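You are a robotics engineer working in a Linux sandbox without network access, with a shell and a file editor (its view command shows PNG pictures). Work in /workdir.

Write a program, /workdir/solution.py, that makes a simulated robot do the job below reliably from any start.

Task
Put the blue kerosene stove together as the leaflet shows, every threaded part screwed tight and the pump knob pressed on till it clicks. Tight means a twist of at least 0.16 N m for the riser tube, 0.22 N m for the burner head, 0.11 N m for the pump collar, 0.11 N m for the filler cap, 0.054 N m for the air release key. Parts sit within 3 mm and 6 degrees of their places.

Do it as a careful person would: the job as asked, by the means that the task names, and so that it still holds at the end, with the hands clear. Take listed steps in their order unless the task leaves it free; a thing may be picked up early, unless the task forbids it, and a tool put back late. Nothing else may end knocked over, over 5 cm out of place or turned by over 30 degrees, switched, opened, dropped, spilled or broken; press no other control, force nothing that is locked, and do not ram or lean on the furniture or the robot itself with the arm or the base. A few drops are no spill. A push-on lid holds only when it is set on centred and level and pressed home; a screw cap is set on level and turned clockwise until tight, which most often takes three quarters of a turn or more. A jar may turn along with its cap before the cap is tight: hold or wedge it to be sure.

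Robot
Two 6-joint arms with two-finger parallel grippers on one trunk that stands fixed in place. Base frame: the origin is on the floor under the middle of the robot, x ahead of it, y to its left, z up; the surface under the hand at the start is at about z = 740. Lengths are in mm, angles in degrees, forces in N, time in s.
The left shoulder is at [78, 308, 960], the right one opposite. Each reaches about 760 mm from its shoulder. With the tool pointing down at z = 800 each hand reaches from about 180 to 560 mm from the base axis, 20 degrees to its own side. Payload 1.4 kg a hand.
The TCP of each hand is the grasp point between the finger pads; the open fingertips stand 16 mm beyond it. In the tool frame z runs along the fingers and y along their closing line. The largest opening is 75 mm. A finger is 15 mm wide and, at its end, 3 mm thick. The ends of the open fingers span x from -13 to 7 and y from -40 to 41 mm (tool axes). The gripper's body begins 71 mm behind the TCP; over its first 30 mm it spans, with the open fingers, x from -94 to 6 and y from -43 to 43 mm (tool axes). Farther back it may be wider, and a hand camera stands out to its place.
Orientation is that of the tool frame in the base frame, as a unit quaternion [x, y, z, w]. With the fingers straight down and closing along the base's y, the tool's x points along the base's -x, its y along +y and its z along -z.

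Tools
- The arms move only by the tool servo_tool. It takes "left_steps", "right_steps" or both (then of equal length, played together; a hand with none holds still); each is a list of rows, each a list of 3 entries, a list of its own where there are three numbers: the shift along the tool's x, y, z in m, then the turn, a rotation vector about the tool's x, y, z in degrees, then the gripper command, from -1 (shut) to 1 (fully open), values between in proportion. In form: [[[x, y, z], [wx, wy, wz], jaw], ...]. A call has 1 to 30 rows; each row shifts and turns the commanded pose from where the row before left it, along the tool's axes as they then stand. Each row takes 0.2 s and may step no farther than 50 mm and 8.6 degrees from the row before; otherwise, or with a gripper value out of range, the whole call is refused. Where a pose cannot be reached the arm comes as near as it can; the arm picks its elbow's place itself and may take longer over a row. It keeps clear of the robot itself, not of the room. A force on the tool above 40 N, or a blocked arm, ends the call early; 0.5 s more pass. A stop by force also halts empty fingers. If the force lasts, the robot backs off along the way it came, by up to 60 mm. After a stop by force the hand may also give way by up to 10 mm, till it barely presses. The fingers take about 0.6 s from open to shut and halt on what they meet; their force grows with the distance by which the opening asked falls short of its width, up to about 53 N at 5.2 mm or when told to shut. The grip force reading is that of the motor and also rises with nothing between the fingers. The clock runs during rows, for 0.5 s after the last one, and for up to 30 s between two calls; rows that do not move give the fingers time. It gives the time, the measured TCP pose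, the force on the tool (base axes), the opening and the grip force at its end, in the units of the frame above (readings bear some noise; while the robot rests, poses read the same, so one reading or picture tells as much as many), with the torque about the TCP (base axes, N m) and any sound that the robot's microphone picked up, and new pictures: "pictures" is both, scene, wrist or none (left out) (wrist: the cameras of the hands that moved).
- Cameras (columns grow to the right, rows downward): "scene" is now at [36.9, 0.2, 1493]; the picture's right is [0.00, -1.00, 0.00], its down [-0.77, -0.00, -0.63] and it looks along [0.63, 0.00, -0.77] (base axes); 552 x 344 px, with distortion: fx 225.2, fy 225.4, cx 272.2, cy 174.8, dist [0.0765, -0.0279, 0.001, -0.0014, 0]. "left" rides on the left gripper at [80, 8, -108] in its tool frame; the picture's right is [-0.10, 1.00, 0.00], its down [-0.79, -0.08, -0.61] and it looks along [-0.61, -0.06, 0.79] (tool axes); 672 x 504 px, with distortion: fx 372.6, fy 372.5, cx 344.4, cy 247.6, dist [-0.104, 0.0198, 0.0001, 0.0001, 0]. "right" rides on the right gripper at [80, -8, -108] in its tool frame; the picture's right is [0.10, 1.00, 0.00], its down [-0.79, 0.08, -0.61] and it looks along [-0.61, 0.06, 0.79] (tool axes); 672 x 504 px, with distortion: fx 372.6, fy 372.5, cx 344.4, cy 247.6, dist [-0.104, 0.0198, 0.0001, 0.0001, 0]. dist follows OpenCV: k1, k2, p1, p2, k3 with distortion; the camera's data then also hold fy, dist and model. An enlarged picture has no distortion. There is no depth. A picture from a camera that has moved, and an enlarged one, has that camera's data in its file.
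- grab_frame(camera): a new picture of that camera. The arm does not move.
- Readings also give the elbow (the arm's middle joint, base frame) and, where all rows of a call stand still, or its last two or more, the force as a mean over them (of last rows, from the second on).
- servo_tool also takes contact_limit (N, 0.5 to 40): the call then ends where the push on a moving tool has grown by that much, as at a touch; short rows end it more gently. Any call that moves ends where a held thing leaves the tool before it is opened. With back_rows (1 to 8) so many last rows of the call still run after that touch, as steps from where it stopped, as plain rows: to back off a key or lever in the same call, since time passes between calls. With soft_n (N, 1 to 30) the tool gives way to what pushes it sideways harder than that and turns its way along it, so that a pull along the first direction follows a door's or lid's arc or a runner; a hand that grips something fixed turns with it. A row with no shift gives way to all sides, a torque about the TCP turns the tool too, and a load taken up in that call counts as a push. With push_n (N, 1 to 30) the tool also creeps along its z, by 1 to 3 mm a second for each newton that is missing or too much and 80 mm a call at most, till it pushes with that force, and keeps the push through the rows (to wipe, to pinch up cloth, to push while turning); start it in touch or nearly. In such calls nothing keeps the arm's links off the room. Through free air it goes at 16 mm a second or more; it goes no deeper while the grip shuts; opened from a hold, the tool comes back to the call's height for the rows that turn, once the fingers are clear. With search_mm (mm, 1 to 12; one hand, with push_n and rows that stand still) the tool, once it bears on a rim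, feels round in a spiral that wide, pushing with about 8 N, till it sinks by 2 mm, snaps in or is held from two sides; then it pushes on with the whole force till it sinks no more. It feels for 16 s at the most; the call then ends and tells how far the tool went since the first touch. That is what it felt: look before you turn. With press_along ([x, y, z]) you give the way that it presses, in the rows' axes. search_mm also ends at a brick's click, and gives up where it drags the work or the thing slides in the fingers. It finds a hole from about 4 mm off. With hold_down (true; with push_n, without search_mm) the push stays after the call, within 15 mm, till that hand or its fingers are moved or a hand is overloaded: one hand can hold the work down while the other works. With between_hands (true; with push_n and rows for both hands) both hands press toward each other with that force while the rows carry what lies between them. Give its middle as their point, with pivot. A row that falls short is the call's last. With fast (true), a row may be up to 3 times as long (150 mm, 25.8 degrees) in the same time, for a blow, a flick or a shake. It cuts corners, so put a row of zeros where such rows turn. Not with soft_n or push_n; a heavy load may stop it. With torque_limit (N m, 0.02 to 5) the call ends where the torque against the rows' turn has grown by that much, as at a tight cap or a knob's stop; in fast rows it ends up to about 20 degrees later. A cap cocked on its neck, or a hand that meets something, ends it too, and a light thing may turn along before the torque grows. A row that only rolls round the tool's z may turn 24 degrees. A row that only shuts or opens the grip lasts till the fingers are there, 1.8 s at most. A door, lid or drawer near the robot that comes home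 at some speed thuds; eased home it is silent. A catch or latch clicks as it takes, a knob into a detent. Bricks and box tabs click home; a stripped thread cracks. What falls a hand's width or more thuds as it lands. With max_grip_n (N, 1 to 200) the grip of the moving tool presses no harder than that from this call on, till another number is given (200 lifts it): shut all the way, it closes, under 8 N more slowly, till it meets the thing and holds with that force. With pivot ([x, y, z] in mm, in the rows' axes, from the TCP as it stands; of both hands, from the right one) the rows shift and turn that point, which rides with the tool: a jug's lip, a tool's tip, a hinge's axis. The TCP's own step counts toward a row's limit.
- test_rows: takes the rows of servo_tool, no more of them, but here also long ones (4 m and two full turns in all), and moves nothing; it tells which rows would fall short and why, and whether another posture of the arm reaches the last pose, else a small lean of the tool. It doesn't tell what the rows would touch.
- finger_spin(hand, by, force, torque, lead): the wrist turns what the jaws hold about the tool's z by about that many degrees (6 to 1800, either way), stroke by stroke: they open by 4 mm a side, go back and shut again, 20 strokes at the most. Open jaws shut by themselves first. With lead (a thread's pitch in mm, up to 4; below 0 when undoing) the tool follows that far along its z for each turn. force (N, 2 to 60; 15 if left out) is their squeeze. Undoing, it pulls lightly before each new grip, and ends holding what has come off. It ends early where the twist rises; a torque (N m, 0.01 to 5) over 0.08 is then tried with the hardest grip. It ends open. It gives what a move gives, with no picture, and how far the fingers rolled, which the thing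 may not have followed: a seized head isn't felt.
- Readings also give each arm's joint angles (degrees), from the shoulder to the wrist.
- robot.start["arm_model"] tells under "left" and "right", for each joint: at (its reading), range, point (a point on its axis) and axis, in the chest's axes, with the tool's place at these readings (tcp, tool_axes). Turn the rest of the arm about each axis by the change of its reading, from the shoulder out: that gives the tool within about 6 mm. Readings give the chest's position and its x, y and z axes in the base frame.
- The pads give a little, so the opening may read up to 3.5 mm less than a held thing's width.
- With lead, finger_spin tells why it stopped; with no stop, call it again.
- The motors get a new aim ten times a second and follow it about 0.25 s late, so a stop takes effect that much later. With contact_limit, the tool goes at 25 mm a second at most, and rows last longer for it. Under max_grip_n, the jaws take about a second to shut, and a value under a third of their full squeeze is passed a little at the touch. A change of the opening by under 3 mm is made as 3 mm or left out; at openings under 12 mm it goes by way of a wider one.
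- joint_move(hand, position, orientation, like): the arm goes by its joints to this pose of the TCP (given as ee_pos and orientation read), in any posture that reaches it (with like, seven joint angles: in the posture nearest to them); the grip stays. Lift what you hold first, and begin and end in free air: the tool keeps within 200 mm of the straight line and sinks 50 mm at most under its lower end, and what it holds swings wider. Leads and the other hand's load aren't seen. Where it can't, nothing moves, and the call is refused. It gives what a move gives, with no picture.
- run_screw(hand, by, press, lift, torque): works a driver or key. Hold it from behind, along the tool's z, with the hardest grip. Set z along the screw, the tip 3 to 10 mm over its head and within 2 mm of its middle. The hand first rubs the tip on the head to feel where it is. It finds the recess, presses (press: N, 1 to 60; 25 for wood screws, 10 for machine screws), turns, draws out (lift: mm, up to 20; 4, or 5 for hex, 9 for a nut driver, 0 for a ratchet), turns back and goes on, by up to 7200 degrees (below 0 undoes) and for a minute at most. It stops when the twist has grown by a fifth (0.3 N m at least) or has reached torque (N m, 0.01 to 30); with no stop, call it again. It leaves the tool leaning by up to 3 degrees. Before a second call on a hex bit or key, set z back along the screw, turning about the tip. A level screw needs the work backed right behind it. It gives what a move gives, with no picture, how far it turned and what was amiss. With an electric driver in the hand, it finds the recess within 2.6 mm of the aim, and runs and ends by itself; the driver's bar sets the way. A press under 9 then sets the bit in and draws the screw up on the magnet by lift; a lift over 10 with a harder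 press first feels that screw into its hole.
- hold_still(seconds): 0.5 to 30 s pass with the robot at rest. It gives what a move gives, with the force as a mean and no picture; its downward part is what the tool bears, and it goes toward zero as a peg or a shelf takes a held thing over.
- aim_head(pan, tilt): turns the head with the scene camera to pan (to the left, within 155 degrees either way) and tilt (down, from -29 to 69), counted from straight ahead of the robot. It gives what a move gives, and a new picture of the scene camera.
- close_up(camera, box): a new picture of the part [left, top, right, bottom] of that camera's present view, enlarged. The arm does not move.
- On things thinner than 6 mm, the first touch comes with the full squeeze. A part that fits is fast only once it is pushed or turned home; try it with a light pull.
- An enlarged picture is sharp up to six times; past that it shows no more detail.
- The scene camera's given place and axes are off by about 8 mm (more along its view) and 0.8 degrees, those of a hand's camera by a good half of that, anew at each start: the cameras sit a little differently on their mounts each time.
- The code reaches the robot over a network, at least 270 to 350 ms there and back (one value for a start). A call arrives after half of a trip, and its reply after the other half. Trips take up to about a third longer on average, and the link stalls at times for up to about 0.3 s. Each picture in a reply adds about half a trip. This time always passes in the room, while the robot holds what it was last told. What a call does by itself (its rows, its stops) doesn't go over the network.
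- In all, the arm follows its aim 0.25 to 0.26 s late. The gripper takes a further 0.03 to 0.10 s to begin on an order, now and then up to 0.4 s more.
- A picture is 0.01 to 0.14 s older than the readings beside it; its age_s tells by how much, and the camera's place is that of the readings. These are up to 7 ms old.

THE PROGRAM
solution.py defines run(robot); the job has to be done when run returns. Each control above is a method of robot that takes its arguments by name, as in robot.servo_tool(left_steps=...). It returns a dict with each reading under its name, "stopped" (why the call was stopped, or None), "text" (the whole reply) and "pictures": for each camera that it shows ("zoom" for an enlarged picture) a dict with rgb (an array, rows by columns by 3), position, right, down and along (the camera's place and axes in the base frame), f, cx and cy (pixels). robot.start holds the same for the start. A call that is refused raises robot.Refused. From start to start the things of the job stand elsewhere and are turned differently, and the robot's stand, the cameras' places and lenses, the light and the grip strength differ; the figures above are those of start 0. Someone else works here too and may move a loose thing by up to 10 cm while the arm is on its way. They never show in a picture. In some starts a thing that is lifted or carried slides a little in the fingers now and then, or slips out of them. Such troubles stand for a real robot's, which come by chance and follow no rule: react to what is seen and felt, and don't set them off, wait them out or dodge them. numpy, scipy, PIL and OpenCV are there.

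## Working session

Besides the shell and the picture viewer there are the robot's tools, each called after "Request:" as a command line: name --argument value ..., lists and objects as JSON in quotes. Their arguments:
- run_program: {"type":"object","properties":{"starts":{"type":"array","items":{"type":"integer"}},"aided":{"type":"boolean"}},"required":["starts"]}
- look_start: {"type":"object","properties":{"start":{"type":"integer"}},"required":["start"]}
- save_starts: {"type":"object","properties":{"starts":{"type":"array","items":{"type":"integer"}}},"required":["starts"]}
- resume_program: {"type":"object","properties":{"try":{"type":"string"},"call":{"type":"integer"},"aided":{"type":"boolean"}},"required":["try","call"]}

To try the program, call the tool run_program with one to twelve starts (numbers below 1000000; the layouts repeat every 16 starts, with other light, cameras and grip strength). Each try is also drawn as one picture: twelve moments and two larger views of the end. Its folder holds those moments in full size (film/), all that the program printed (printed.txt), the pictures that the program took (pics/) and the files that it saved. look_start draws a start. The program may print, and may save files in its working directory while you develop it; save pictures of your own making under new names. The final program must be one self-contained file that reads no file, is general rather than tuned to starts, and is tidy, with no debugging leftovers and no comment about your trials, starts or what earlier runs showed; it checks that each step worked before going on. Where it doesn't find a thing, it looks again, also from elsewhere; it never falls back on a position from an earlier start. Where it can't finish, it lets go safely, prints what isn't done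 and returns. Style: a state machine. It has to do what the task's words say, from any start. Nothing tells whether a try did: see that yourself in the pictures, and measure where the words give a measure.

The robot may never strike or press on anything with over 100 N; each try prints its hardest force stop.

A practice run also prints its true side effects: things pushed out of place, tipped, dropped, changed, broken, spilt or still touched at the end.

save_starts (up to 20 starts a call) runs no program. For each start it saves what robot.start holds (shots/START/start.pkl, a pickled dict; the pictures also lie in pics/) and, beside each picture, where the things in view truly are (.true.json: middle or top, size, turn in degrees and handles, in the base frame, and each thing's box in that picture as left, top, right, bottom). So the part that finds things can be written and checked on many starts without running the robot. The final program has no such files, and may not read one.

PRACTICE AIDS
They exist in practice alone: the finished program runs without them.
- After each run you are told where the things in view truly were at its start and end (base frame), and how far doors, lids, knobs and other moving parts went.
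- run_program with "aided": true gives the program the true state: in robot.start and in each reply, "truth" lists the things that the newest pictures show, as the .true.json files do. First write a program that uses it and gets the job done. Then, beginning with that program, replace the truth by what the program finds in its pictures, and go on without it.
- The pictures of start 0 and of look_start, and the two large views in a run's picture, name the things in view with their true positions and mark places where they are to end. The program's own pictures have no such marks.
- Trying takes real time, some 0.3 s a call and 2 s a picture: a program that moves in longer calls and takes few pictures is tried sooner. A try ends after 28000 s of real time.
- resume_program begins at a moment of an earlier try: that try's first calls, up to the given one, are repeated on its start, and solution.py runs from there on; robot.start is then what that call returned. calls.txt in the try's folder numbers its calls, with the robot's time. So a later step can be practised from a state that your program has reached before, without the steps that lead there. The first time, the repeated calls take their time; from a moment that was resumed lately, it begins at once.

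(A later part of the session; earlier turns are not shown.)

```bash
cd /workdir && ls && wc -l src/*.py
```

```text
__pycache__
an1.py
an2.py
an3.py
an4.py
an5.py
bias.py
build.py
col1.py
devlog.py
devtap.py
dv.py
dv2.py
exp.py
exp2.py
fit2.py
fit_finger.py
fit_part.py
fit_tank.py
ih.py
jl.py
lg.sh
lib0.py
mock.py
mont.py
ov.py
pics
refit.py
runs
shots
solution.py
src
src_017
src_018
start0
t1.py
t2.py
tp.py
ts1.py
v
xp1.py
xp2.py
    96 src/a_geom.py
   309 src/b_vision.py
   179 src/c_models.py
   113 src/c_search.py
    55 src/d_chain.py
   190 src/e_arm.py
    51 src/f_belief.py
   200 src/g_bench.py
   232 src/h_hand.py
   196 src/i_plans.py
   132 src/j_skills.py
   318 src/k_fitting.py
   305 src/l_job.py
  2376 total
```

```bash
cd /workdir && cat src/a_geom.py src/c_models.py
```

```text
import math
from functools import cached_property, lru_cache

import cv2
import numpy as np
from scipy.linalg import block_diag
from scipy.spatial.transform import Rotation
from devtap import DEV  # dev


# ---------------------------------------------------------------------------
# Rigid-body helpers (millimetres; degrees unless a name says otherwise)
# ---------------------------------------------------------------------------

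UP = np.array([0.0, 0.0, 1.0])
TOOL_DOWN = np.diag([-1.0, 1.0, -1.0])


def vec(*values):
    return np.array(values, float)


def norm(v):
    return float(np.linalg.norm(v))


def unit(v):
    return v / (np.linalg.norm(v, axis=-1, keepdims=True) + 1e-12)


def wrap(angle, period=360.0):
    return (angle + period / 2) % period - period / 2


def heading(v):
    return math.degrees(math.atan2(v[1], v[0]))


def toward(angle):
    return vec(math.cos(math.radians(angle)), math.sin(math.radians(angle)), 0)


def turn(rotation_vector):
    return cv2.Rodrigues(np.radians(np.asarray(rotation_vector, float)))[0]


def turn_of(matrix):
    return np.degrees(Rotation.from_matrix(matrix).as_rotvec())


def pose(position=(0, 0, 0), rotation=None):
    matrix = np.eye(4)
    matrix[:3, 3] = position
    if rotation is not None:
        matrix[:3, :3] = rotation
    return matrix


def flat_pose(position, yaw=0.0):
    return pose(position, turn([0, 0, yaw]))


def inverse(frame):
    return pose(-frame[:3, :3].T @ frame[:3, 3], frame[:3, :3].T)


def apply(frame, points):
    return np.asarray(points, float) @ frame[:3, :3].T + frame[:3, 3]


def shifted(frame, offset):
    return pose(frame[:3, 3] + offset, frame[:3, :3])


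def nudged(frame, twist, centre=None):
    """The frame moved by twist (shift, rotation vector), turning about centre."""
    centre = frame[:3, 3] if centre is None else centre
    rotation = turn(twist[3:])
    return pose(centre + twist[:3] + rotation @ (frame[:3, 3] - centre), rotation @ frame[:3, :3])


def twist_between(start, end):
    return np.r_[end[:3, 3] - start[:3, 3], turn_of(end[:3, :3] @ start[:3, :3].T)]


def yaw_of(frame):
    return heading(frame[:3, 0])


def lean_of(frame):
    return math.degrees(math.acos(np.clip(frame[2, 2], -1, 1)))


def tool_axes(yaw, pitch=0.0, roll=0.0):
    """Fingers down, looking along yaw, then tipped forward by pitch and rolled."""
    return turn([0, 0, yaw]) @ turn([0, -pitch, 0]) @ TOOL_DOWN @ turn([0, 0, roll])
from b_vision import *


def finger_shapes(width):
    shapes = []
    for side in (1, -1):
        rings = [rectangle(x, sorted(side * (width / 2 + y) for y in across), z)
                 for z, x, across in ((15.5, (-7, 5.6), (0, 2.8)), (-2.7, (-21.6, 3.4), (0.1, 6.6)),
                                      (-45, (-58.8, 6.2), (2.5, 20.3)))]
        shapes += [Loft(rings[1], rings[0], GREY), Loft(rings[2], rings[1], GREY)]
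    return shapes


def gripper_shapes(width):
    bases = [Loft(rectangle((-94, 7), sorted((side * (width / 2 + 2), side * (width / 2 + 28))), -62),
                  rectangle((-59, 7), sorted((side * (width / 2 + 2), side * (width / 2 + 21))), -45), GREY)
             for side in (1, -1)]
    return finger_shapes(width) + bases + [block((-94, 8), (-width / 2 - 30, width / 2 + 30), (-110, -58), GREY)]


def hole(radius, at):
    return Lathe([(radius, 0), (radius, 0.02), (0, 0.02)], HOLE, at, rims=[1])


DRUM = vec(164.3, 0, 0)
NECK = vec(164.3, -30.2, 118.0)
BARREL = vec(164.3, 30.2, 122.0)
SOCKETS = [flat_pose(77.6 * toward(angle) + UP * 43.2, angle) for angle in (60, 180, 300)]


def tank_shapes():
    corner = math.degrees(math.acos((94 - 66.3) / DRUM[0]))
    outline = [94 * toward(a) for a in np.linspace(corner, 360 - corner, 50)]
    outline += [DRUM + 66.3 * toward(a) for a in np.linspace(-corner, corner, 34)]
    pipe = [3.95 * toward(a) for a in np.arange(22.5, 360, 45)]
    shapes = [prism(outline, 7, 9.4, BLUE, uprights=False),
              Lathe([(59.8, 9.4), (59.8, 103.4), (61.7, 103.4), (61.7, 104), (0, 104)], BLUE, DRUM, rims=[3]),
              Lathe([(13.6, 9.4), (13.6, 30.7), (2.8, 30.7), (2.8, 39), (0, 39)], BRASS, rims=[0, 1]),
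              prism(pipe, 12.6, 105, BRASS, pose((0, 0, 20.6), turn([0, 90, 0]))),
              Lathe([(10.25, -14), (10.25, 0), (0, 0)], BRASS, NECK),
              hole(7.5, NECK),
              Lathe([(11.05, -18), (11.05, 0), (0, 0)], BRASS, BARREL),
              hole(7.6, BARREL)]
    for socket in SOCKETS:
        shapes += [block((-8.37, 8.37), (-7.39, 7.39), (-33.8, 0), BLUE, socket),
                   block((-4.84, 4.84), (-3.84, 3.84), (0, 0.02), HOLE, socket)]
    return shapes


def hexagon(across, z):
    return [across / math.sqrt(3) * toward(angle) + UP * z for angle in range(30, 390, 60)]


def holds(point, width, yaws=range(0, 360, 15)):
    return [(flat_pose(point, yaw), width) for yaw in yaws]


class Kind:
    """A sort of part; period is the turn after which it looks the same.

    Its holds (frame, width) are places where the fingers can close on it, along the frame's y.
    Its posts (x, y, z, radius) are upright cylinders that stand for it in checks of clearance.
    """

    def __init__(self, name, shapes, radius, height, holds=(), period=0, posts=None, middle=None):
        self.name, self.shapes, self.radius, self.height = name, shapes, radius, height
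        self.holds, self.period = holds, period
        self.posts = np.array(posts or [(0, 0, 0, radius), (0, 0, height, radius)], float)
        self.material = shapes[0].material
        self.middle = UP * height / 2 if middle is None else vec(*middle)
        self.reach = max(norm(shape.middle - self.middle) + shape.reach for shape in shapes)


RISER = Kind('riser tube', [
    Lathe([(13.15, 0), (13.15, 5.8), (9, 10), (9, 18.8)], BRASS, rims=[0, 1]),
    Loft(hexagon(25.4, 18.8), hexagon(25.4, 37), BRASS), Loft(hexagon(25.4, 37), hexagon(20.8, 39.1), BRASS, False),
    Lathe([(10, 39.1), (10, 45), (3.85, 45), (3.85, 56.2), (3, 57), (0, 57)], BRASS, rims=[1, 2, 4])],
    14.7, 57, holds(26 * UP, 25.4, range(30, 390, 60)), 60, [(0, 0, 0, 14), (0, 0, 45, 14), (0, 0, 57, 4)])
CUP = Kind('priming cup', [
    Lathe([(4.4, 0), (20, 0), (25, 7.3), (25, 12.8), (23, 12.8), (20.7, 2.6), (4.4, 2.6), (4.4, 0)], BRASS,
          rims=range(7))], 25, 13, holds(10.5 * UP, 50))
HEAD = Kind('burner head', [
    Lathe([(12, 0), (12, 20), (24.1, 24.6), (25.1, 33.6), (25.1, 40.4), (21.4, 40.4), (21.4, 33.8), (6, 33.8),
           (6, 44.9), (4.5, 45.9), (0, 45.9)], BRASS, rims=[2, 3, 4, 5, 7, 9])], 25.1, 46, holds(35 * UP, 50.2),
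    posts=[(0, 0, 0, 25), (0, 0, 40.3, 25), (0, 0, 46, 6)])
INNER_CAP = Kind('inner burner cap', [
    Lathe([(10.8, 15.6), (9.3, 18), (0, 18)], STEEL, rims=[0]), Lathe([(10.8, 0), (10.8, 15.6)], MIRROR, rims=[0])],
    10.7, 18, holds(14 * UP, 21.4))
OUTER_CAP = Kind('outer burner cap', [
    Lathe([(20.5, 1.3), (20.7, 25.4), (20.1, 26.8), (0, 26.8)], BLACK, rims=[0, 2])], 20.7, 28, holds(19 * UP, 41.4))
LEG = Kind('leg', [
    block((-4.9, 4.9), (-3.8, 3.8), (0, 154.5), BLACK), block((-31.6, -4.9), (-3.8, 3.8), (135, 144), BLACK)],
    6, 154.5, holds(135 * UP, 7.6, (0, 180)) + holds((-13.35, 0, 139.5), 36.5, (90, 270)), 360,
    [(0, 0, z, 6) for z in range(0, 150, 14)] + [(0, 0, 154.5, 6)] + [(x, 0, 144, 5.5) for x in (-10, -19, -28)])
RING = Kind('pot ring', [Lathe([(42.5, 0), (70, 0), (70, 4), (42.5, 4), (42.5, 0)], BLACK)]
            + [block((44, 68), (-3.5, 3.5), (4, 20), BLACK, flat_pose((0, 0, 0), angle)) for angle in range(0, 360, 90)],
            70, 20, [hold for a in range(0, 360, 90) for hold in holds(56 * toward(a) + 14 * UP, 24, (a - 90, a + 90))],
            90, [(*56 * toward(a)[:2], 4 if a % 90 else 20, 14) for a in range(0, 360, 10)])
FILLER_CAP = Kind('filler cap', [
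    Lathe([(16.5, 0), (16.5, 16.8), (3, 16.8), (3, 23.3), (2, 24), (0, 24)], BRASS, rims=[0, 1, 4])],
    16.5, 24, holds(10.5 * UP, 33), posts=[(0, 0, 0, 16.5), (0, 0, 17, 16.5), (0, 0, 24, 3)])
KEY = Kind('air release key', [
    Lathe([(7.4, 0), (7.4, 9.5), (0, 9.5)], BRASS), block((-11.6, 11.6), (-2.1, 2.1), (10.3, 22), BRASS)],
    12, 22, holds(19 * UP, 4.2, (0, 180)), 180)
PLUNGER = Kind('pump plunger', [
    Lathe([(2.5, 14.7), (2.5, 100), (0, 100)], MIRROR, rims=[1]),
    Lathe([(7.65, 0.5), (7.65, 14.7), (0, 14.7)], DARK_WOOD)], 7.65, 100, holds(86 * UP, 5.4),
    posts=[(0, 0, 0, 7.65), (0, 0, 14.7, 7.65)] + [(0, 0, z, 3) for z in range(20, 101, 10)])
COLLAR = Kind('pump collar', [
    Lathe([(16, 0), (16, 14.5), (15.6, 15), (0, 15)], BRASS, rims=[0, 1]), hole(3.65, (0, 0, 15))],
    16, 15, holds(10.5 * UP, 32))
KNOB = Kind('pump knob', [
    Lathe([(5.1, 0), (12.9, 7.7), (12.9, 20), (11.3, 22), (0, 22)], RED, rims=[0, 1, 2, 3])],
    12.9, 22, holds(14 * UP, 25.8))
RACK = Kind('rack', [
    block((-100, 100), (-29.7, 54.5), (0, 8.1), DARK_WOOD), block((-100, 100), (-15.8, 16), (8.1, 37.3), DARK_WOOD),
    hole(7.75, (75, 0, 37.3))], 110, 37.3, period=360,
    posts=[(x, 0, 37.3, 20) for x in range(-88, 89, 22)] + [(x, y, 8.1, 26) for x in range(-80, 81, 32) for y in (-8, 33)])
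RACK_LEGS = [flat_pose((x, 0, 9), -90) for x in (25, -25, -75)]
RACK_PLUNGER = pose((75, 0, 10))
TANK = Kind('tank', tank_shapes(), 165, 122, period=360, middle=(70, 0, 40), posts=[
    (0, 0, 9.4, 94), (82, 0, 9.4, 80), (*DRUM[:2], 9.4, 66.3), (*DRUM[:2], 104, 61.7), (*NECK, 10.3), (*BARREL, 11),
    (0, 0, 30.7, 13.6), (0, 0, 39, 4)] + [(*socket[:3, 3], 10) for socket in SOCKETS]
    + [(x, 0, 24.6, 6) for x in range(20, 105, 10)])


def loaded_rack(legs):
    shapes = RACK.shapes + [shape.moved(frame) for frame in legs for shape in LEG.shapes]
    return Kind('rack', shapes, 110, 100 if legs else 37, period=360)


class Thing:
    """A part and where it is thought to be: on the table, or at local in what carries it."""

    def __init__(self, kind, local, carrier=None):
        self.kind, self.local, self.carrier = kind, local, carrier

    @property
    def frame(self):
        return self.local if self.carrier is None else self.carrier.frame @ self.local

    @property
    def place(self):
        return self.frame[:3, 3]

    @property
    def posts(self):
        frame = self.frame
        posts = np.c_[apply(frame, self.kind.posts[:, :3]), self.kind.posts[:, 3]]
        posts[:, 2] += posts[:, 3] * math.sin(math.radians(lean_of(frame)))
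        return posts

    def set(self, frame, carrier=None):
        self.local, self.carrier = frame if carrier is None else inverse(carrier.frame) @ frame, carrier


@lru_cache(maxsize=None)
def hull_points(width):
    """Points on the outside of the gripper and its camera, about 10 mm apart where they may come near things."""
    points = []
    for z in np.r_[15.5, 8, np.arange(-2.7, -57, -9)]:
        back = np.interp(-z, [-15.5, 2.7, 45, 57], [-7, -21.6, -58.8, -75])
        outer = np.interp(-z, [-15.5, 2.7, 45, 57], [2.8, 6.6, 20.3, 26])
        for x in np.linspace(back, 5.6, int((5.6 - back) / 10) + 2):
            points += [(x, side * (width / 2 + y), z) for side in (1, -1) for y in (0, outer)]
    across = max(width / 2 + 29, 46)
    points += [(x, y, -60) for x in np.linspace(-94, 7, 8) for y in np.linspace(-across, across, 9)]
    points += [(x, y, z) for x in (-94, -44, 7) for y in (-44, 0, 44) for z in (-85, -110, -140, -175)]
    points += [(x, y, z) for x in (40, 62, 80, 98) for y in (-24, 0, 24) for z in (-90, -125)]
    return np.array(points)


def gap_between(points, posts):
    """The least distance from points (x, y, z, radius) to posts; below zero where they overlap."""
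    if not len(posts):
        return 1e3
    side = np.hypot(points[:, None, 0] - posts[:, 0], points[:, None, 1] - posts[:, 1]) - posts[:, 3] - points[:, 3:]
    over = points[:, None, 2] - posts[:, 2]
    return float((np.hypot(np.maximum(side, 0), np.maximum(over, 0)) + np.minimum(np.maximum(side, over), 0)).min())
```

```bash
cd /workdir && cat src/b_vision.py src/c_search.py
```

```text
from a_geom import *


# ---------------------------------------------------------------------------
# Pictures, solid models, and fitting the edges of a model to a picture
# ---------------------------------------------------------------------------

NOTHING, WOOD, BLUE, BRASS, STEEL, MIRROR, BLACK, RED, GREY, HOLE, DARK_WOOD = range(11)
# By material, how its tone (log red/green, log green/blue, log brightness) differs from the table's.
TONES = np.array([(np.nan, np.nan, np.nan), (0, 0, 0), (-0.8, -0.75, -0.1), (0, 0.5, 0), (-0.22, -0.25, 0.3),
                  (np.nan, np.nan, np.nan), (-0.18, -0.22, -0.9), (0.9, -0.15, -0.1), (-0.22, -0.26, -0.6),
                  (np.nan, np.nan, -1.8), (0.07, -0.09, -0.5)])
TONE_WEIGHTS = vec(1, 1, 0.05)


def tones_of(colours):
    red, green, blue = np.moveaxis(np.log(colours + 4), -1, 0)
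    return np.stack([red - green, green - blue, (red + green + blue) / 3], -1)


def ramp(values, low, high):
    return np.clip((values - low) / (high - low), 0, 1)


def sample(image, pixels):
    grid = np.asarray(pixels, np.float32).reshape(len(pixels), -1, 2)
    found = cv2.remap(image, grid, None, cv2.INTER_LINEAR, borderMode=cv2.BORDER_REPLICATE)
    return found.reshape(np.shape(pixels)[:-1] + image.shape[2:])


class View:
    """A picture with its lens; frame is the camera's pose (x right, y down, z along)."""

    def __init__(self, picture):
        self.rgb = picture['rgb']
        self.height, self.width = self.rgb.shape[:2]
        self.focal = vec(picture['f'], picture.get('fy', picture['f']))
        self.centre = vec(picture['cx'] - 0.5, picture['cy'] - 0.5)
        self.lens = np.array(picture.get('dist', np.zeros(5)), float)
        axes = np.c_[picture['right'], picture['down'], picture['along']]
        self.told = pose(picture['position'], Rotation.from_matrix(axes).as_matrix())
        self.frame = self.told
        self.gripper = []
        self.smooth = cv2.GaussianBlur(self.rgb.astype(np.float32), (0, 0), 0.8)

    @property
    def eye(self):
        return self.frame[:3, 3]

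    def project(self, points):
        local = (np.asarray(points, float) - self.eye) @ self.frame[:3, :3]
        depth = np.maximum(local[..., 2], 1.0)
        x, y = local[..., 0] / depth, local[..., 1] / depth
        k1, k2, p1, p2, _ = self.lens
        r2 = np.minimum(x * x + y * y, 2.6)
        gain = 1 + k1 * r2 + k2 * r2 * r2
        bent = np.stack([x * gain + 2 * p1 * x * y + p2 * (r2 + 2 * x * x),
                         y * gain + 2 * p2 * x * y + p1 * (r2 + 2 * y * y)], -1)
        return bent * self.focal + self.centre

    def rays(self, pixels):
        flat = ((np.asarray(pixels, float) - self.centre) / self.focal).reshape(-1, 1, 2)
        if self.lens.any():
            flat = cv2.undistortPoints(flat, np.eye(3), self.lens)
        flat = flat.reshape(-1, 2)
        return unit(np.c_[flat, np.ones(len(flat))]) @ self.frame[:3, :3].T

    def on_level(self, pixels, height):
        rays = self.rays(pixels)
        return self.eye + rays * ((height - self.eye[2]) / np.minimum(rays[:, 2], -1e-3))[:, None]

    def holds(self, pixels, border=0):
        return ((pixels >= border) & (pixels <= vec(self.width, self.height) - 1 - border)).all(-1)

    @cached_property
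    def likeness(self):
        """By material, how much each pixel looks like it."""
        tones = tones_of(self.smooth)
        table = tones[::3, ::3][(abs(tones[::3, ::3, :2] - (0.3, 0.35)) < (0.18, 0.2)).all(-1)]
        tones -= np.median(table, 0) if len(table) > 200 else vec(0.23, 0.28, 4.5)
        redder, yellower, brighter = np.moveaxis(tones, -1, 0)
        brass, blue = ramp(yellower + 0.2 * np.maximum(brighter, 0), 0.15, 0.3), ramp(-redder - yellower, 0.8, 1.05)
        red = ramp(redder, 0.35, 0.6) * (1 - brass)
        plain = ramp(-redder - yellower, 0.1, 0.22) * (1 - blue)
        return {WOOD: ramp(-np.hypot(redder, yellower), -0.13, -0.06), BRASS: brass, BLUE: blue, RED: red,
                BLACK: plain * ramp(-brighter, -0.1, 0.3), STEEL: plain * ramp(brighter, -0.5, -0.1),
                DARK_WOOD: ramp(redder - yellower, 0.03, 0.08) * (1 - red) * ramp(-brighter, -0.3, 0),
                HOLE: ramp(-brighter, 0.1, 0.6)}


def spread(length, step):
    count = max(int(length / step), 1)
    return (np.arange(count) + 0.5) / count


class Lathe:
    """A turned shape about an upright axis. The profile (r, z) runs from the bottom outward, up and inward."""

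    def __init__(self, profile, material, at=(0, 0, 0), rims=None):
        self.profile, self.material, self.at = np.array(profile, float), material, vec(*at)
        self.rims = range(len(profile)) if rims is None else rims
        low, high = self.profile[:, 1].min(), self.profile[:, 1].max()
        self.middle = self.at + UP * (low + high) / 2
        self.reach = math.hypot(self.profile[:, 0].max(), (high - low) / 2)

    def moved(self, frame):
        return Lathe(self.profile, self.material, apply(frame, self.at), self.rims)

    def edges(self, eye, step):
        """Points and directions of the rims and of the outline seen from eye."""
        eye = eye - self.at
        points, tangents = [np.zeros((0, 3))], [np.zeros((0, 3))]
        for r, z in self.profile[list(self.rims)]:
            if r > 0:
                angle = 2 * np.pi * spread(max(2 * np.pi * r, 16 * step), step)
                points.append(np.c_[r * np.cos(angle), r * np.sin(angle), np.full(len(angle), z)])
                tangents.append(np.c_[-np.sin(angle), np.cos(angle), 0 * angle])
        for (r0, z0), (r1, z1) in zip(self.profile, self.profile[1:]):
            if z1 - z0 < 1.5:
                continue
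            cosine = (r0 + (r1 - r0) * (eye[2] - z0) / (z1 - z0)) / max(math.hypot(*eye[:2]), 1e-6)
            for side in (-1, 1) if abs(cosine) < 1 else ():
                outward = toward(heading(eye) + side * math.degrees(math.acos(cosine)))
                start, run = outward * r0 + UP * z0, outward * (r1 - r0) + UP * (z1 - z0)
                along = spread(norm(run), step)
                points.append(start + along[:, None] * run)
                tangents.append(np.tile(unit(run), (len(along), 1)))
        return np.concatenate(points) + self.at, np.concatenate(tangents)

    def depth(self, eye, rays):
        eye = eye - self.at
        square, mixed, start = (rays[:, :2] ** 2).sum(1), rays[:, :2] @ eye[:2], eye[:2] @ eye[:2]
        nearest = np.full(len(rays), np.inf)
        for (r0, z0), (r1, z1) in zip(self.profile, self.profile[1:]):
            if abs(z1 - z0) < 1e-6:
                t = (z0 - eye[2]) / rays[:, 2]
                r2 = start + 2 * mixed * t + square * t * t
                trials = [(t, (r2 >= min(r0, r1) ** 2) & (r2 <= max(r0, r1) ** 2))]
            else:
                slope = (r1 - r0) / (z1 - z0)
                base, growth = r0 + slope * (eye[2] - z0), slope * rays[:, 2]
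                a, b = square - growth ** 2, mixed - base * growth
                root = np.sqrt(b * b - a * (start - base ** 2))
                trials = [(t, abs(eye[2] + t * rays[:, 2] - (z0 + z1) / 2) <= abs(z1 - z0) / 2)
                          for t in ((-b - root) / a, (-b + root) / a)]
            for t, hit in trials:
                nearest = np.where(hit & (t > 0) & (t < nearest), t, nearest)
        return nearest


class Loft:
    """A convex shape with flat faces between two rings of corners, anticlockwise seen from the top."""

    def __init__(self, bottom, top, material, uprights=True):
        self.bottom, self.top = np.array(bottom, float), np.array(top, float)
        self.material, self.uprights = material, uprights
        sides = unit(np.cross(np.roll(self.top, -1, 0) - self.top, self.top - self.bottom))
        axis = unit(np.cross(self.top, np.roll(self.top, -1, 0)).sum(0))
        self.normals = np.vstack([sides, axis, -axis])
        self.offsets = np.r_[(sides * self.top).sum(1), self.top[0] @ axis, -self.bottom[0] @ axis]
        corners = np.vstack([self.bottom, self.top])
        self.middle = corners.mean(0)
        self.reach = np.linalg.norm(corners - self.middle, axis=1).max()

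    def moved(self, frame):
        return Loft(apply(frame, self.bottom), apply(frame, self.top), self.material, self.uprights)

    def edges(self, eye, step):
        lines = [(ring[i - 1], ring[i]) for ring in (self.bottom, self.top) for i in range(len(ring))]
        lines += list(zip(self.bottom, self.top)) if self.uprights else []
        points, tangents = [], []
        for start, end in lines:
            along = spread(norm(end - start), step)
            points.append(start + along[:, None] * (end - start))
            tangents.append(np.tile(unit(end - start), (len(along), 1)))
        return np.concatenate(points), np.concatenate(tangents)

    def depth(self, eye, rays):
        closing = rays @ self.normals.T
        t = (self.offsets - self.normals @ eye) / closing
        enter, leave = np.where(closing < 0, t, 0).max(1), np.where(closing >= 0, t, np.inf).min(1)
        return np.where(enter < leave, enter, np.inf)


def rectangle(x, y, z):
    return [(x[0], y[0], z), (x[1], y[0], z), (x[1], y[1], z), (x[0], y[1], z)]


def prism(outline, low, high, material, frame=np.eye(4), uprights=True):
    rings = (apply(frame, [(x, y, z) for x, y, *_ in outline]) for z in (low, high))
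    return Loft(*rings, material, uprights)


def block(x, y, z, material, frame=np.eye(4)):
    return prism(rectangle(x, y, 0), z[0], z[1], material, frame)


def cast(scene, eye, rays, table):
    """Depth and material of what the rays meet first; scene is a list of (shapes, frame)."""
    with np.errstate(all='ignore'):
        depth = np.where(rays[:, 2] < 0, (table - eye[2]) / rays[:, 2], np.inf)
        material = np.where(np.isfinite(depth), WOOD, NOTHING)
        for shapes, frame in scene:
            local_eye, local_rays = apply(inverse(frame), eye), rays @ frame[:3, :3]
            for shape in shapes:
                gap = shape.middle - local_eye
                near = np.flatnonzero(gap @ gap - (local_rays @ gap) ** 2 <= shape.reach ** 2)
                if len(near):
                    found = shape.depth(local_eye, local_rays[near])
                    closer = found < depth[near]
                    depth[near[closer]], material[near[closer]] = found[closer], shape.material
    return depth, material


class Edges:
    """The visible edge points of a body in one view, with how strongly the picture shows an edge beside each."""

    def __init__(self, view, shapes, frame, others, table, span, spacing=5.0):
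        self.view = view
        eye = apply(inverse(frame), view.eye)
        parts = [s.edges(eye, max(spacing * norm(s.middle - eye) / view.focal[0], 0.3)) for s in shapes]
        local, tangents = (np.concatenate(column) for column in zip(*parts))
        points, tangents = apply(frame, local), tangents @ frame[:3, :3].T
        pixels = view.project(points)
        index = np.flatnonzero(view.holds(pixels, 3) & ((points - view.eye) @ view.frame[:3, 2] > 20))
        scene = [(shapes, frame)] + others
        sight = points[index] - view.eye
        depth, _ = cast(scene, view.eye, unit(sight), table - 0.5)
        self.index = index = index[depth > np.linalg.norm(sight, axis=1) - 0.5]
        self.local, self.pixels = local[index], pixels[index]
        along = unit(view.project(points[index] + 0.2 * tangents[index]) - self.pixels)
        self.normals = np.c_[-along[:, 1], along[:, 0]]
        self.offsets = np.arange(-span, span + 0.01, 0.5 if span <= 8 else 1.0)
        self.strength = np.zeros((len(index), len(self.offsets)))
        self.outline = np.zeros(len(index), bool)
        if len(index):
            before, after = (cast(scene, view.eye, view.rays(self.pixels + side * self.normals), table)[1]
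                             for side in (-1.5, 1.5))
            self.measure(along, before, after)

    def measure(self, along, before, after):
        line = self.pixels[:, None] + self.offsets[:, None] * self.normals[:, None]
        colours = sum(sample(self.view.smooth, line + shift * along[:, None]) for shift in (-1.5, 0, 1.5)) / 3
        step = self.offsets[1] - self.offsets[0]
        light = np.linalg.norm(colours, axis=2).mean(1, keepdims=True) + 25
        change = np.linalg.norm(np.gradient(colours, step, axis=1), axis=2) / light
        expected = np.nan_to_num(TONES[after] - TONES[before])
        contrast = expected ** 2 @ TONE_WEIGHTS
        self.outline = contrast > 0.02
        share = (np.gradient(tones_of(colours), step, axis=1) * (expected * TONE_WEIGHTS)[:, None]).sum(2)
        share = np.maximum(share, 0) / np.maximum(contrast, 0.02)[:, None]
        directed = np.maximum(np.cbrt(change * share ** 2) * 0.7, 0.35 * change)
        self.strength = np.where(self.outline[:, None], directed, 0.5 * change)
        self.strength *= self.view.holds(line, 1)

    def shift(self, frame):
        """How far the points of the body at frame have moved across their edges, in pixels."""
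        return ((self.view.project(apply(frame, self.local)) - self.pixels) * self.normals).sum(1)

    def targets(self, shift, blur):
        """Where each edge lies in the picture, looking about blur pixels around shift, and the trust in it."""
        window = np.exp(-0.5 * ((self.offsets - shift[:, None]) / blur) ** 2)
        peak = (self.strength * window).argmax(1)
        near = np.exp(-0.5 * ((self.offsets - self.offsets[peak, None]) / 1.5) ** 2) * self.strength ** 3 + 1e-15
        target = (near * self.offsets).sum(1) / near.sum(1)
        height = self.strength[np.arange(len(peak)), peak]
        return target, height ** 2 / (height ** 2 + 0.04 ** 2) * np.exp(-0.5 * ((target - shift) / blur) ** 2)


class Fit:
    """Result of fitting a body: its frame, how well each freedom is known, and the share of its outline seen."""

    def __init__(self, frame, centre, information, support, count):
        self.frame, self.centre, self.information = frame, centre, information
        self.support, self.count = support, count


def fit_body(views, shapes, frame, doubt, reach, table, others=(), centre=None):
    """Move a body till its edges lie on those in the views.

    doubt holds the spread of the six freedoms about the first guess, reach is how far off it may be (mm).
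    """
    first = frame
    centre = frame[:3, 3] if centre is None else centre
    prior = np.diag(1 / np.maximum(np.array(doubt, float), 1e-3) ** 2) if np.ndim(doubt) == 1 else np.linalg.inv(doubt)
    scales = [view.focal[0] / norm(centre - view.eye) for view in views]
    steps = [nudged(np.eye(4), 0.01 * axis, centre) for axis in np.eye(6)]
    while True:
        last = reach * max(scales) < 5
        blurs = [max(reach * scale * 0.6, 2.0) for scale in scales]
        sets = [Edges(view, shapes, frame, list(others), table, min(2.2 * blur + 1, 70), 5 if last else 7)
                for view, blur in zip(views, blurs)]
        for narrowing in (1.0, 0.85, 0.7, 0.6, 0.6):
            information, pull, seen, count = np.zeros((6, 6)), np.zeros(6), 0.0, 0
            for edges, blur in zip(sets, blurs):
                if not len(edges.pixels):
                    continue
                shift = edges.shift(frame)
                target, trust = edges.targets(shift, blur * narrowing)
                slopes = np.array([edges.shift(step @ frame) - shift for step in steps]).T / 0.01
                weight = trust * np.where(edges.outline, 1.0, 0.4) / (blur * narrowing) ** 2
                information += slopes.T @ (slopes * weight[:, None])
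                pull += slopes.T @ (weight * (target - shift))
                seen, count = seen + (trust[edges.outline] > 0.25).sum(), count + edges.outline.sum()
            gone = twist_between(pose(centre), frame @ inverse(first) @ pose(centre))
            frame = nudged(frame, np.linalg.solve(information + prior, pull - prior @ gone), centre)
        if last:
            return Fit(frame, centre, information, seen / max(count, 1), count)
        reach *= 0.4
from c_models import *


# ---------------------------------------------------------------------------
# Searching a picture for parts that stand on the table
# ---------------------------------------------------------------------------

TABLE = 740.0
GOOD_MATCH = 0.6


def pixel_grid(middle, count, step):
    line = np.arange(-count, count + 1) * step
    return np.stack(np.meshgrid(line + middle[0], line + middle[1]), -1)


class Search:
    """Looks for the shapes of parts among the colours of a view, leaving out what the bodies in hidden cover."""

    def __init__(self, view, hidden):
        self.view = view
        pixels = np.stack(np.meshgrid(np.arange(2, view.width, 4), np.arange(2, view.height, 4)), -1)
        material = cast(hidden, view.eye, view.rays(pixels), TABLE)[1].reshape(pixels.shape[:2])
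        clear = cv2.erode((material == WOOD).astype(np.float32), np.ones((3, 3)))
        self.clear = cv2.resize(clear, (view.width, view.height))
        self.clear[[0, -1]] = self.clear[:, [0, -1]] = 0

    def spots(self, kind):
        """Places on the table where a patch of the kind's colour shows, and how wide each patch is."""
        mask = (self.view.likeness[kind.material] * self.clear > 0.5).astype(np.uint8)
        _, _, boxes, middles = cv2.connectedComponentsWithStats(cv2.morphologyEx(mask, cv2.MORPH_CLOSE, np.ones((3, 3))))
        for box, point in zip(boxes[1:], self.view.on_level(middles[1:], TABLE + kind.middle[2]) if mask.any() else ()):
            scale = norm(point - self.view.eye) / self.view.focal[0]
            if box[4] * scale ** 2 > 0.3 * kind.radius ** 2 and max(box[2:4]) * scale < 6 * kind.reach + 120:
                yield point - UP * kind.middle[2], max(box[2:4]) * scale

    def shows(self, thing):
        """Whether the thing would be in plain sight where it is thought to be."""
        middle, radius = apply(thing.frame, thing.kind.middle), thing.kind.radius
        points = middle + [0.7 * radius * toward(angle) for angle in range(0, 360, 45)]
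        steep = unit(self.view.eye - middle)[2] > 0.55 and (middle - self.view.eye) @ self.view.frame[:3, 2] > 40
        return steep and sample(self.clear, self.view.project(points)).mean() > 0.8

    def match(self, kind, frame, span):
        """How well the kind matches at best within span of frame, and where."""
        view, middle = self.view, apply(frame, kind.middle)
        centre, scale = view.project(middle), view.focal[0] / ((middle - view.eye) @ view.frame[:3, 2])
        step = kind.reach * scale / 22
        inner, outer = pixel_grid(centre, 28, step), pixel_grid(centre, 29 + int(span * scale / step), step)
        drawn = cast([(kind.shapes, frame)], view.eye, view.rays(inner), TABLE - 0.5)[1].reshape(inner.shape[:2])
        body = (drawn > WOOD).astype(np.float32)
        margin = 3 if step > 0.8 else 5
        ring = cv2.dilate(body, np.ones((margin + 4,) * 2)) - cv2.dilate(body, np.ones((margin,) * 2))
        clear = sample(self.clear, outer)

        def total(mask, material=None):
            image = clear if material is None else sample(view.likeness[material], outer) * clear
            return cv2.matchTemplate(image, mask.astype(np.float32), cv2.TM_CCORR)
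        shown = {material: total(drawn == material) for material in set(np.unique(drawn)) & set(view.likeness) - {WOOD}}
        weights = {material: (np.maximum(area, 0) + 1) ** -0.5 for material, area in shown.items()}
        filled = sum(total(drawn == material, material) * weights[material] for material in shown)
        filled = filled / (sum(shown[material] * weights[material] for material in shown) + 0.1)
        around = total(ring) + 1
        spilt = (0.6 * total(ring, kind.material) + 0.4 * (around - total(ring, WOOD))) / around
        share = total(body) / (body.sum() + 1)
        quality = (filled - spilt) * (0.85 + 0.15 * share) * (share > 0.45)
        best = np.array(np.unravel_index(quality.argmax(), quality.shape))
        found = view.on_level(centre + (best[::-1] - (len(quality) - 1) / 2) * step, middle[2])[0]
        return quality.max(), shifted(frame, found - middle)

    def closest(self, kind, place, span, yaw=None):
        """The best match about a place, near that yaw or at any."""
        yaws = np.arange(0, max(kind.period, 1), 15) if yaw is None else [yaw]
        trials = [flat_pose(place, yaw) @ pose(-kind.middle * (1, 1, 0)) for yaw in yaws]
        quality, frame = max((self.match(kind, trial, span) for trial in trials), key=lambda pair: pair[0])
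        for spread in (6, 3) if kind.period else (0,):
            trials = [frame @ flat_pose((0, 0, 0), yaw) for yaw in {-spread, 0, spread}]
            quality, frame = max((self.match(kind, trial, 0.2 * kind.reach) for trial in trials), key=lambda pair: pair[0])
        return quality, frame

    def candidates(self, kind, near=None, within=150.0):
        """Matches of the kind, the best first."""
        found = []
        for place, width in self.spots(kind):
            if (near is None or norm((place - near)[:2]) < within + width / 2) and 150 < place[0] < 950:
                found.append(self.closest(kind, place, max(width / 2 - kind.radius, 0) + 0.5 * kind.reach))
        return sorted(found, key=lambda pair: -pair[0])


def distinct(matches):
    """The best few matches, each at a place of its own."""
    kept = []
    for quality, frame in sorted(matches, key=lambda match: -match[0]):
        if all(norm(frame[:3, 3] - other[:3, 3]) > 18 for _, other in kept):
            kept.append((quality, frame))
    return kept[:3]


def share_out(offers, eye, taken=()):
    """The best choice of at most one match (quality, frame) per kind such that no two claim the same patch."""
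    if not offers:
        return 0.0, {}
    (kind, matches), rest = offers[0], offers[1:]
    best = share_out(rest, eye, taken)
    for quality, frame in matches:
        middle = apply(frame, kind.middle)
        apart = [norm(np.cross(middle - other, unit(middle - eye))) > 0.6 * (kind.radius + radius)
                 for other, radius in taken]
        if quality > GOOD_MATCH and all(apart):
            worth, chosen = share_out(rest, eye, (*taken, (middle, kind.radius)))
            if worth + quality - 0.3 > best[0]:
                best = worth + quality - 0.3, {**chosen, kind: frame}
    return best
```

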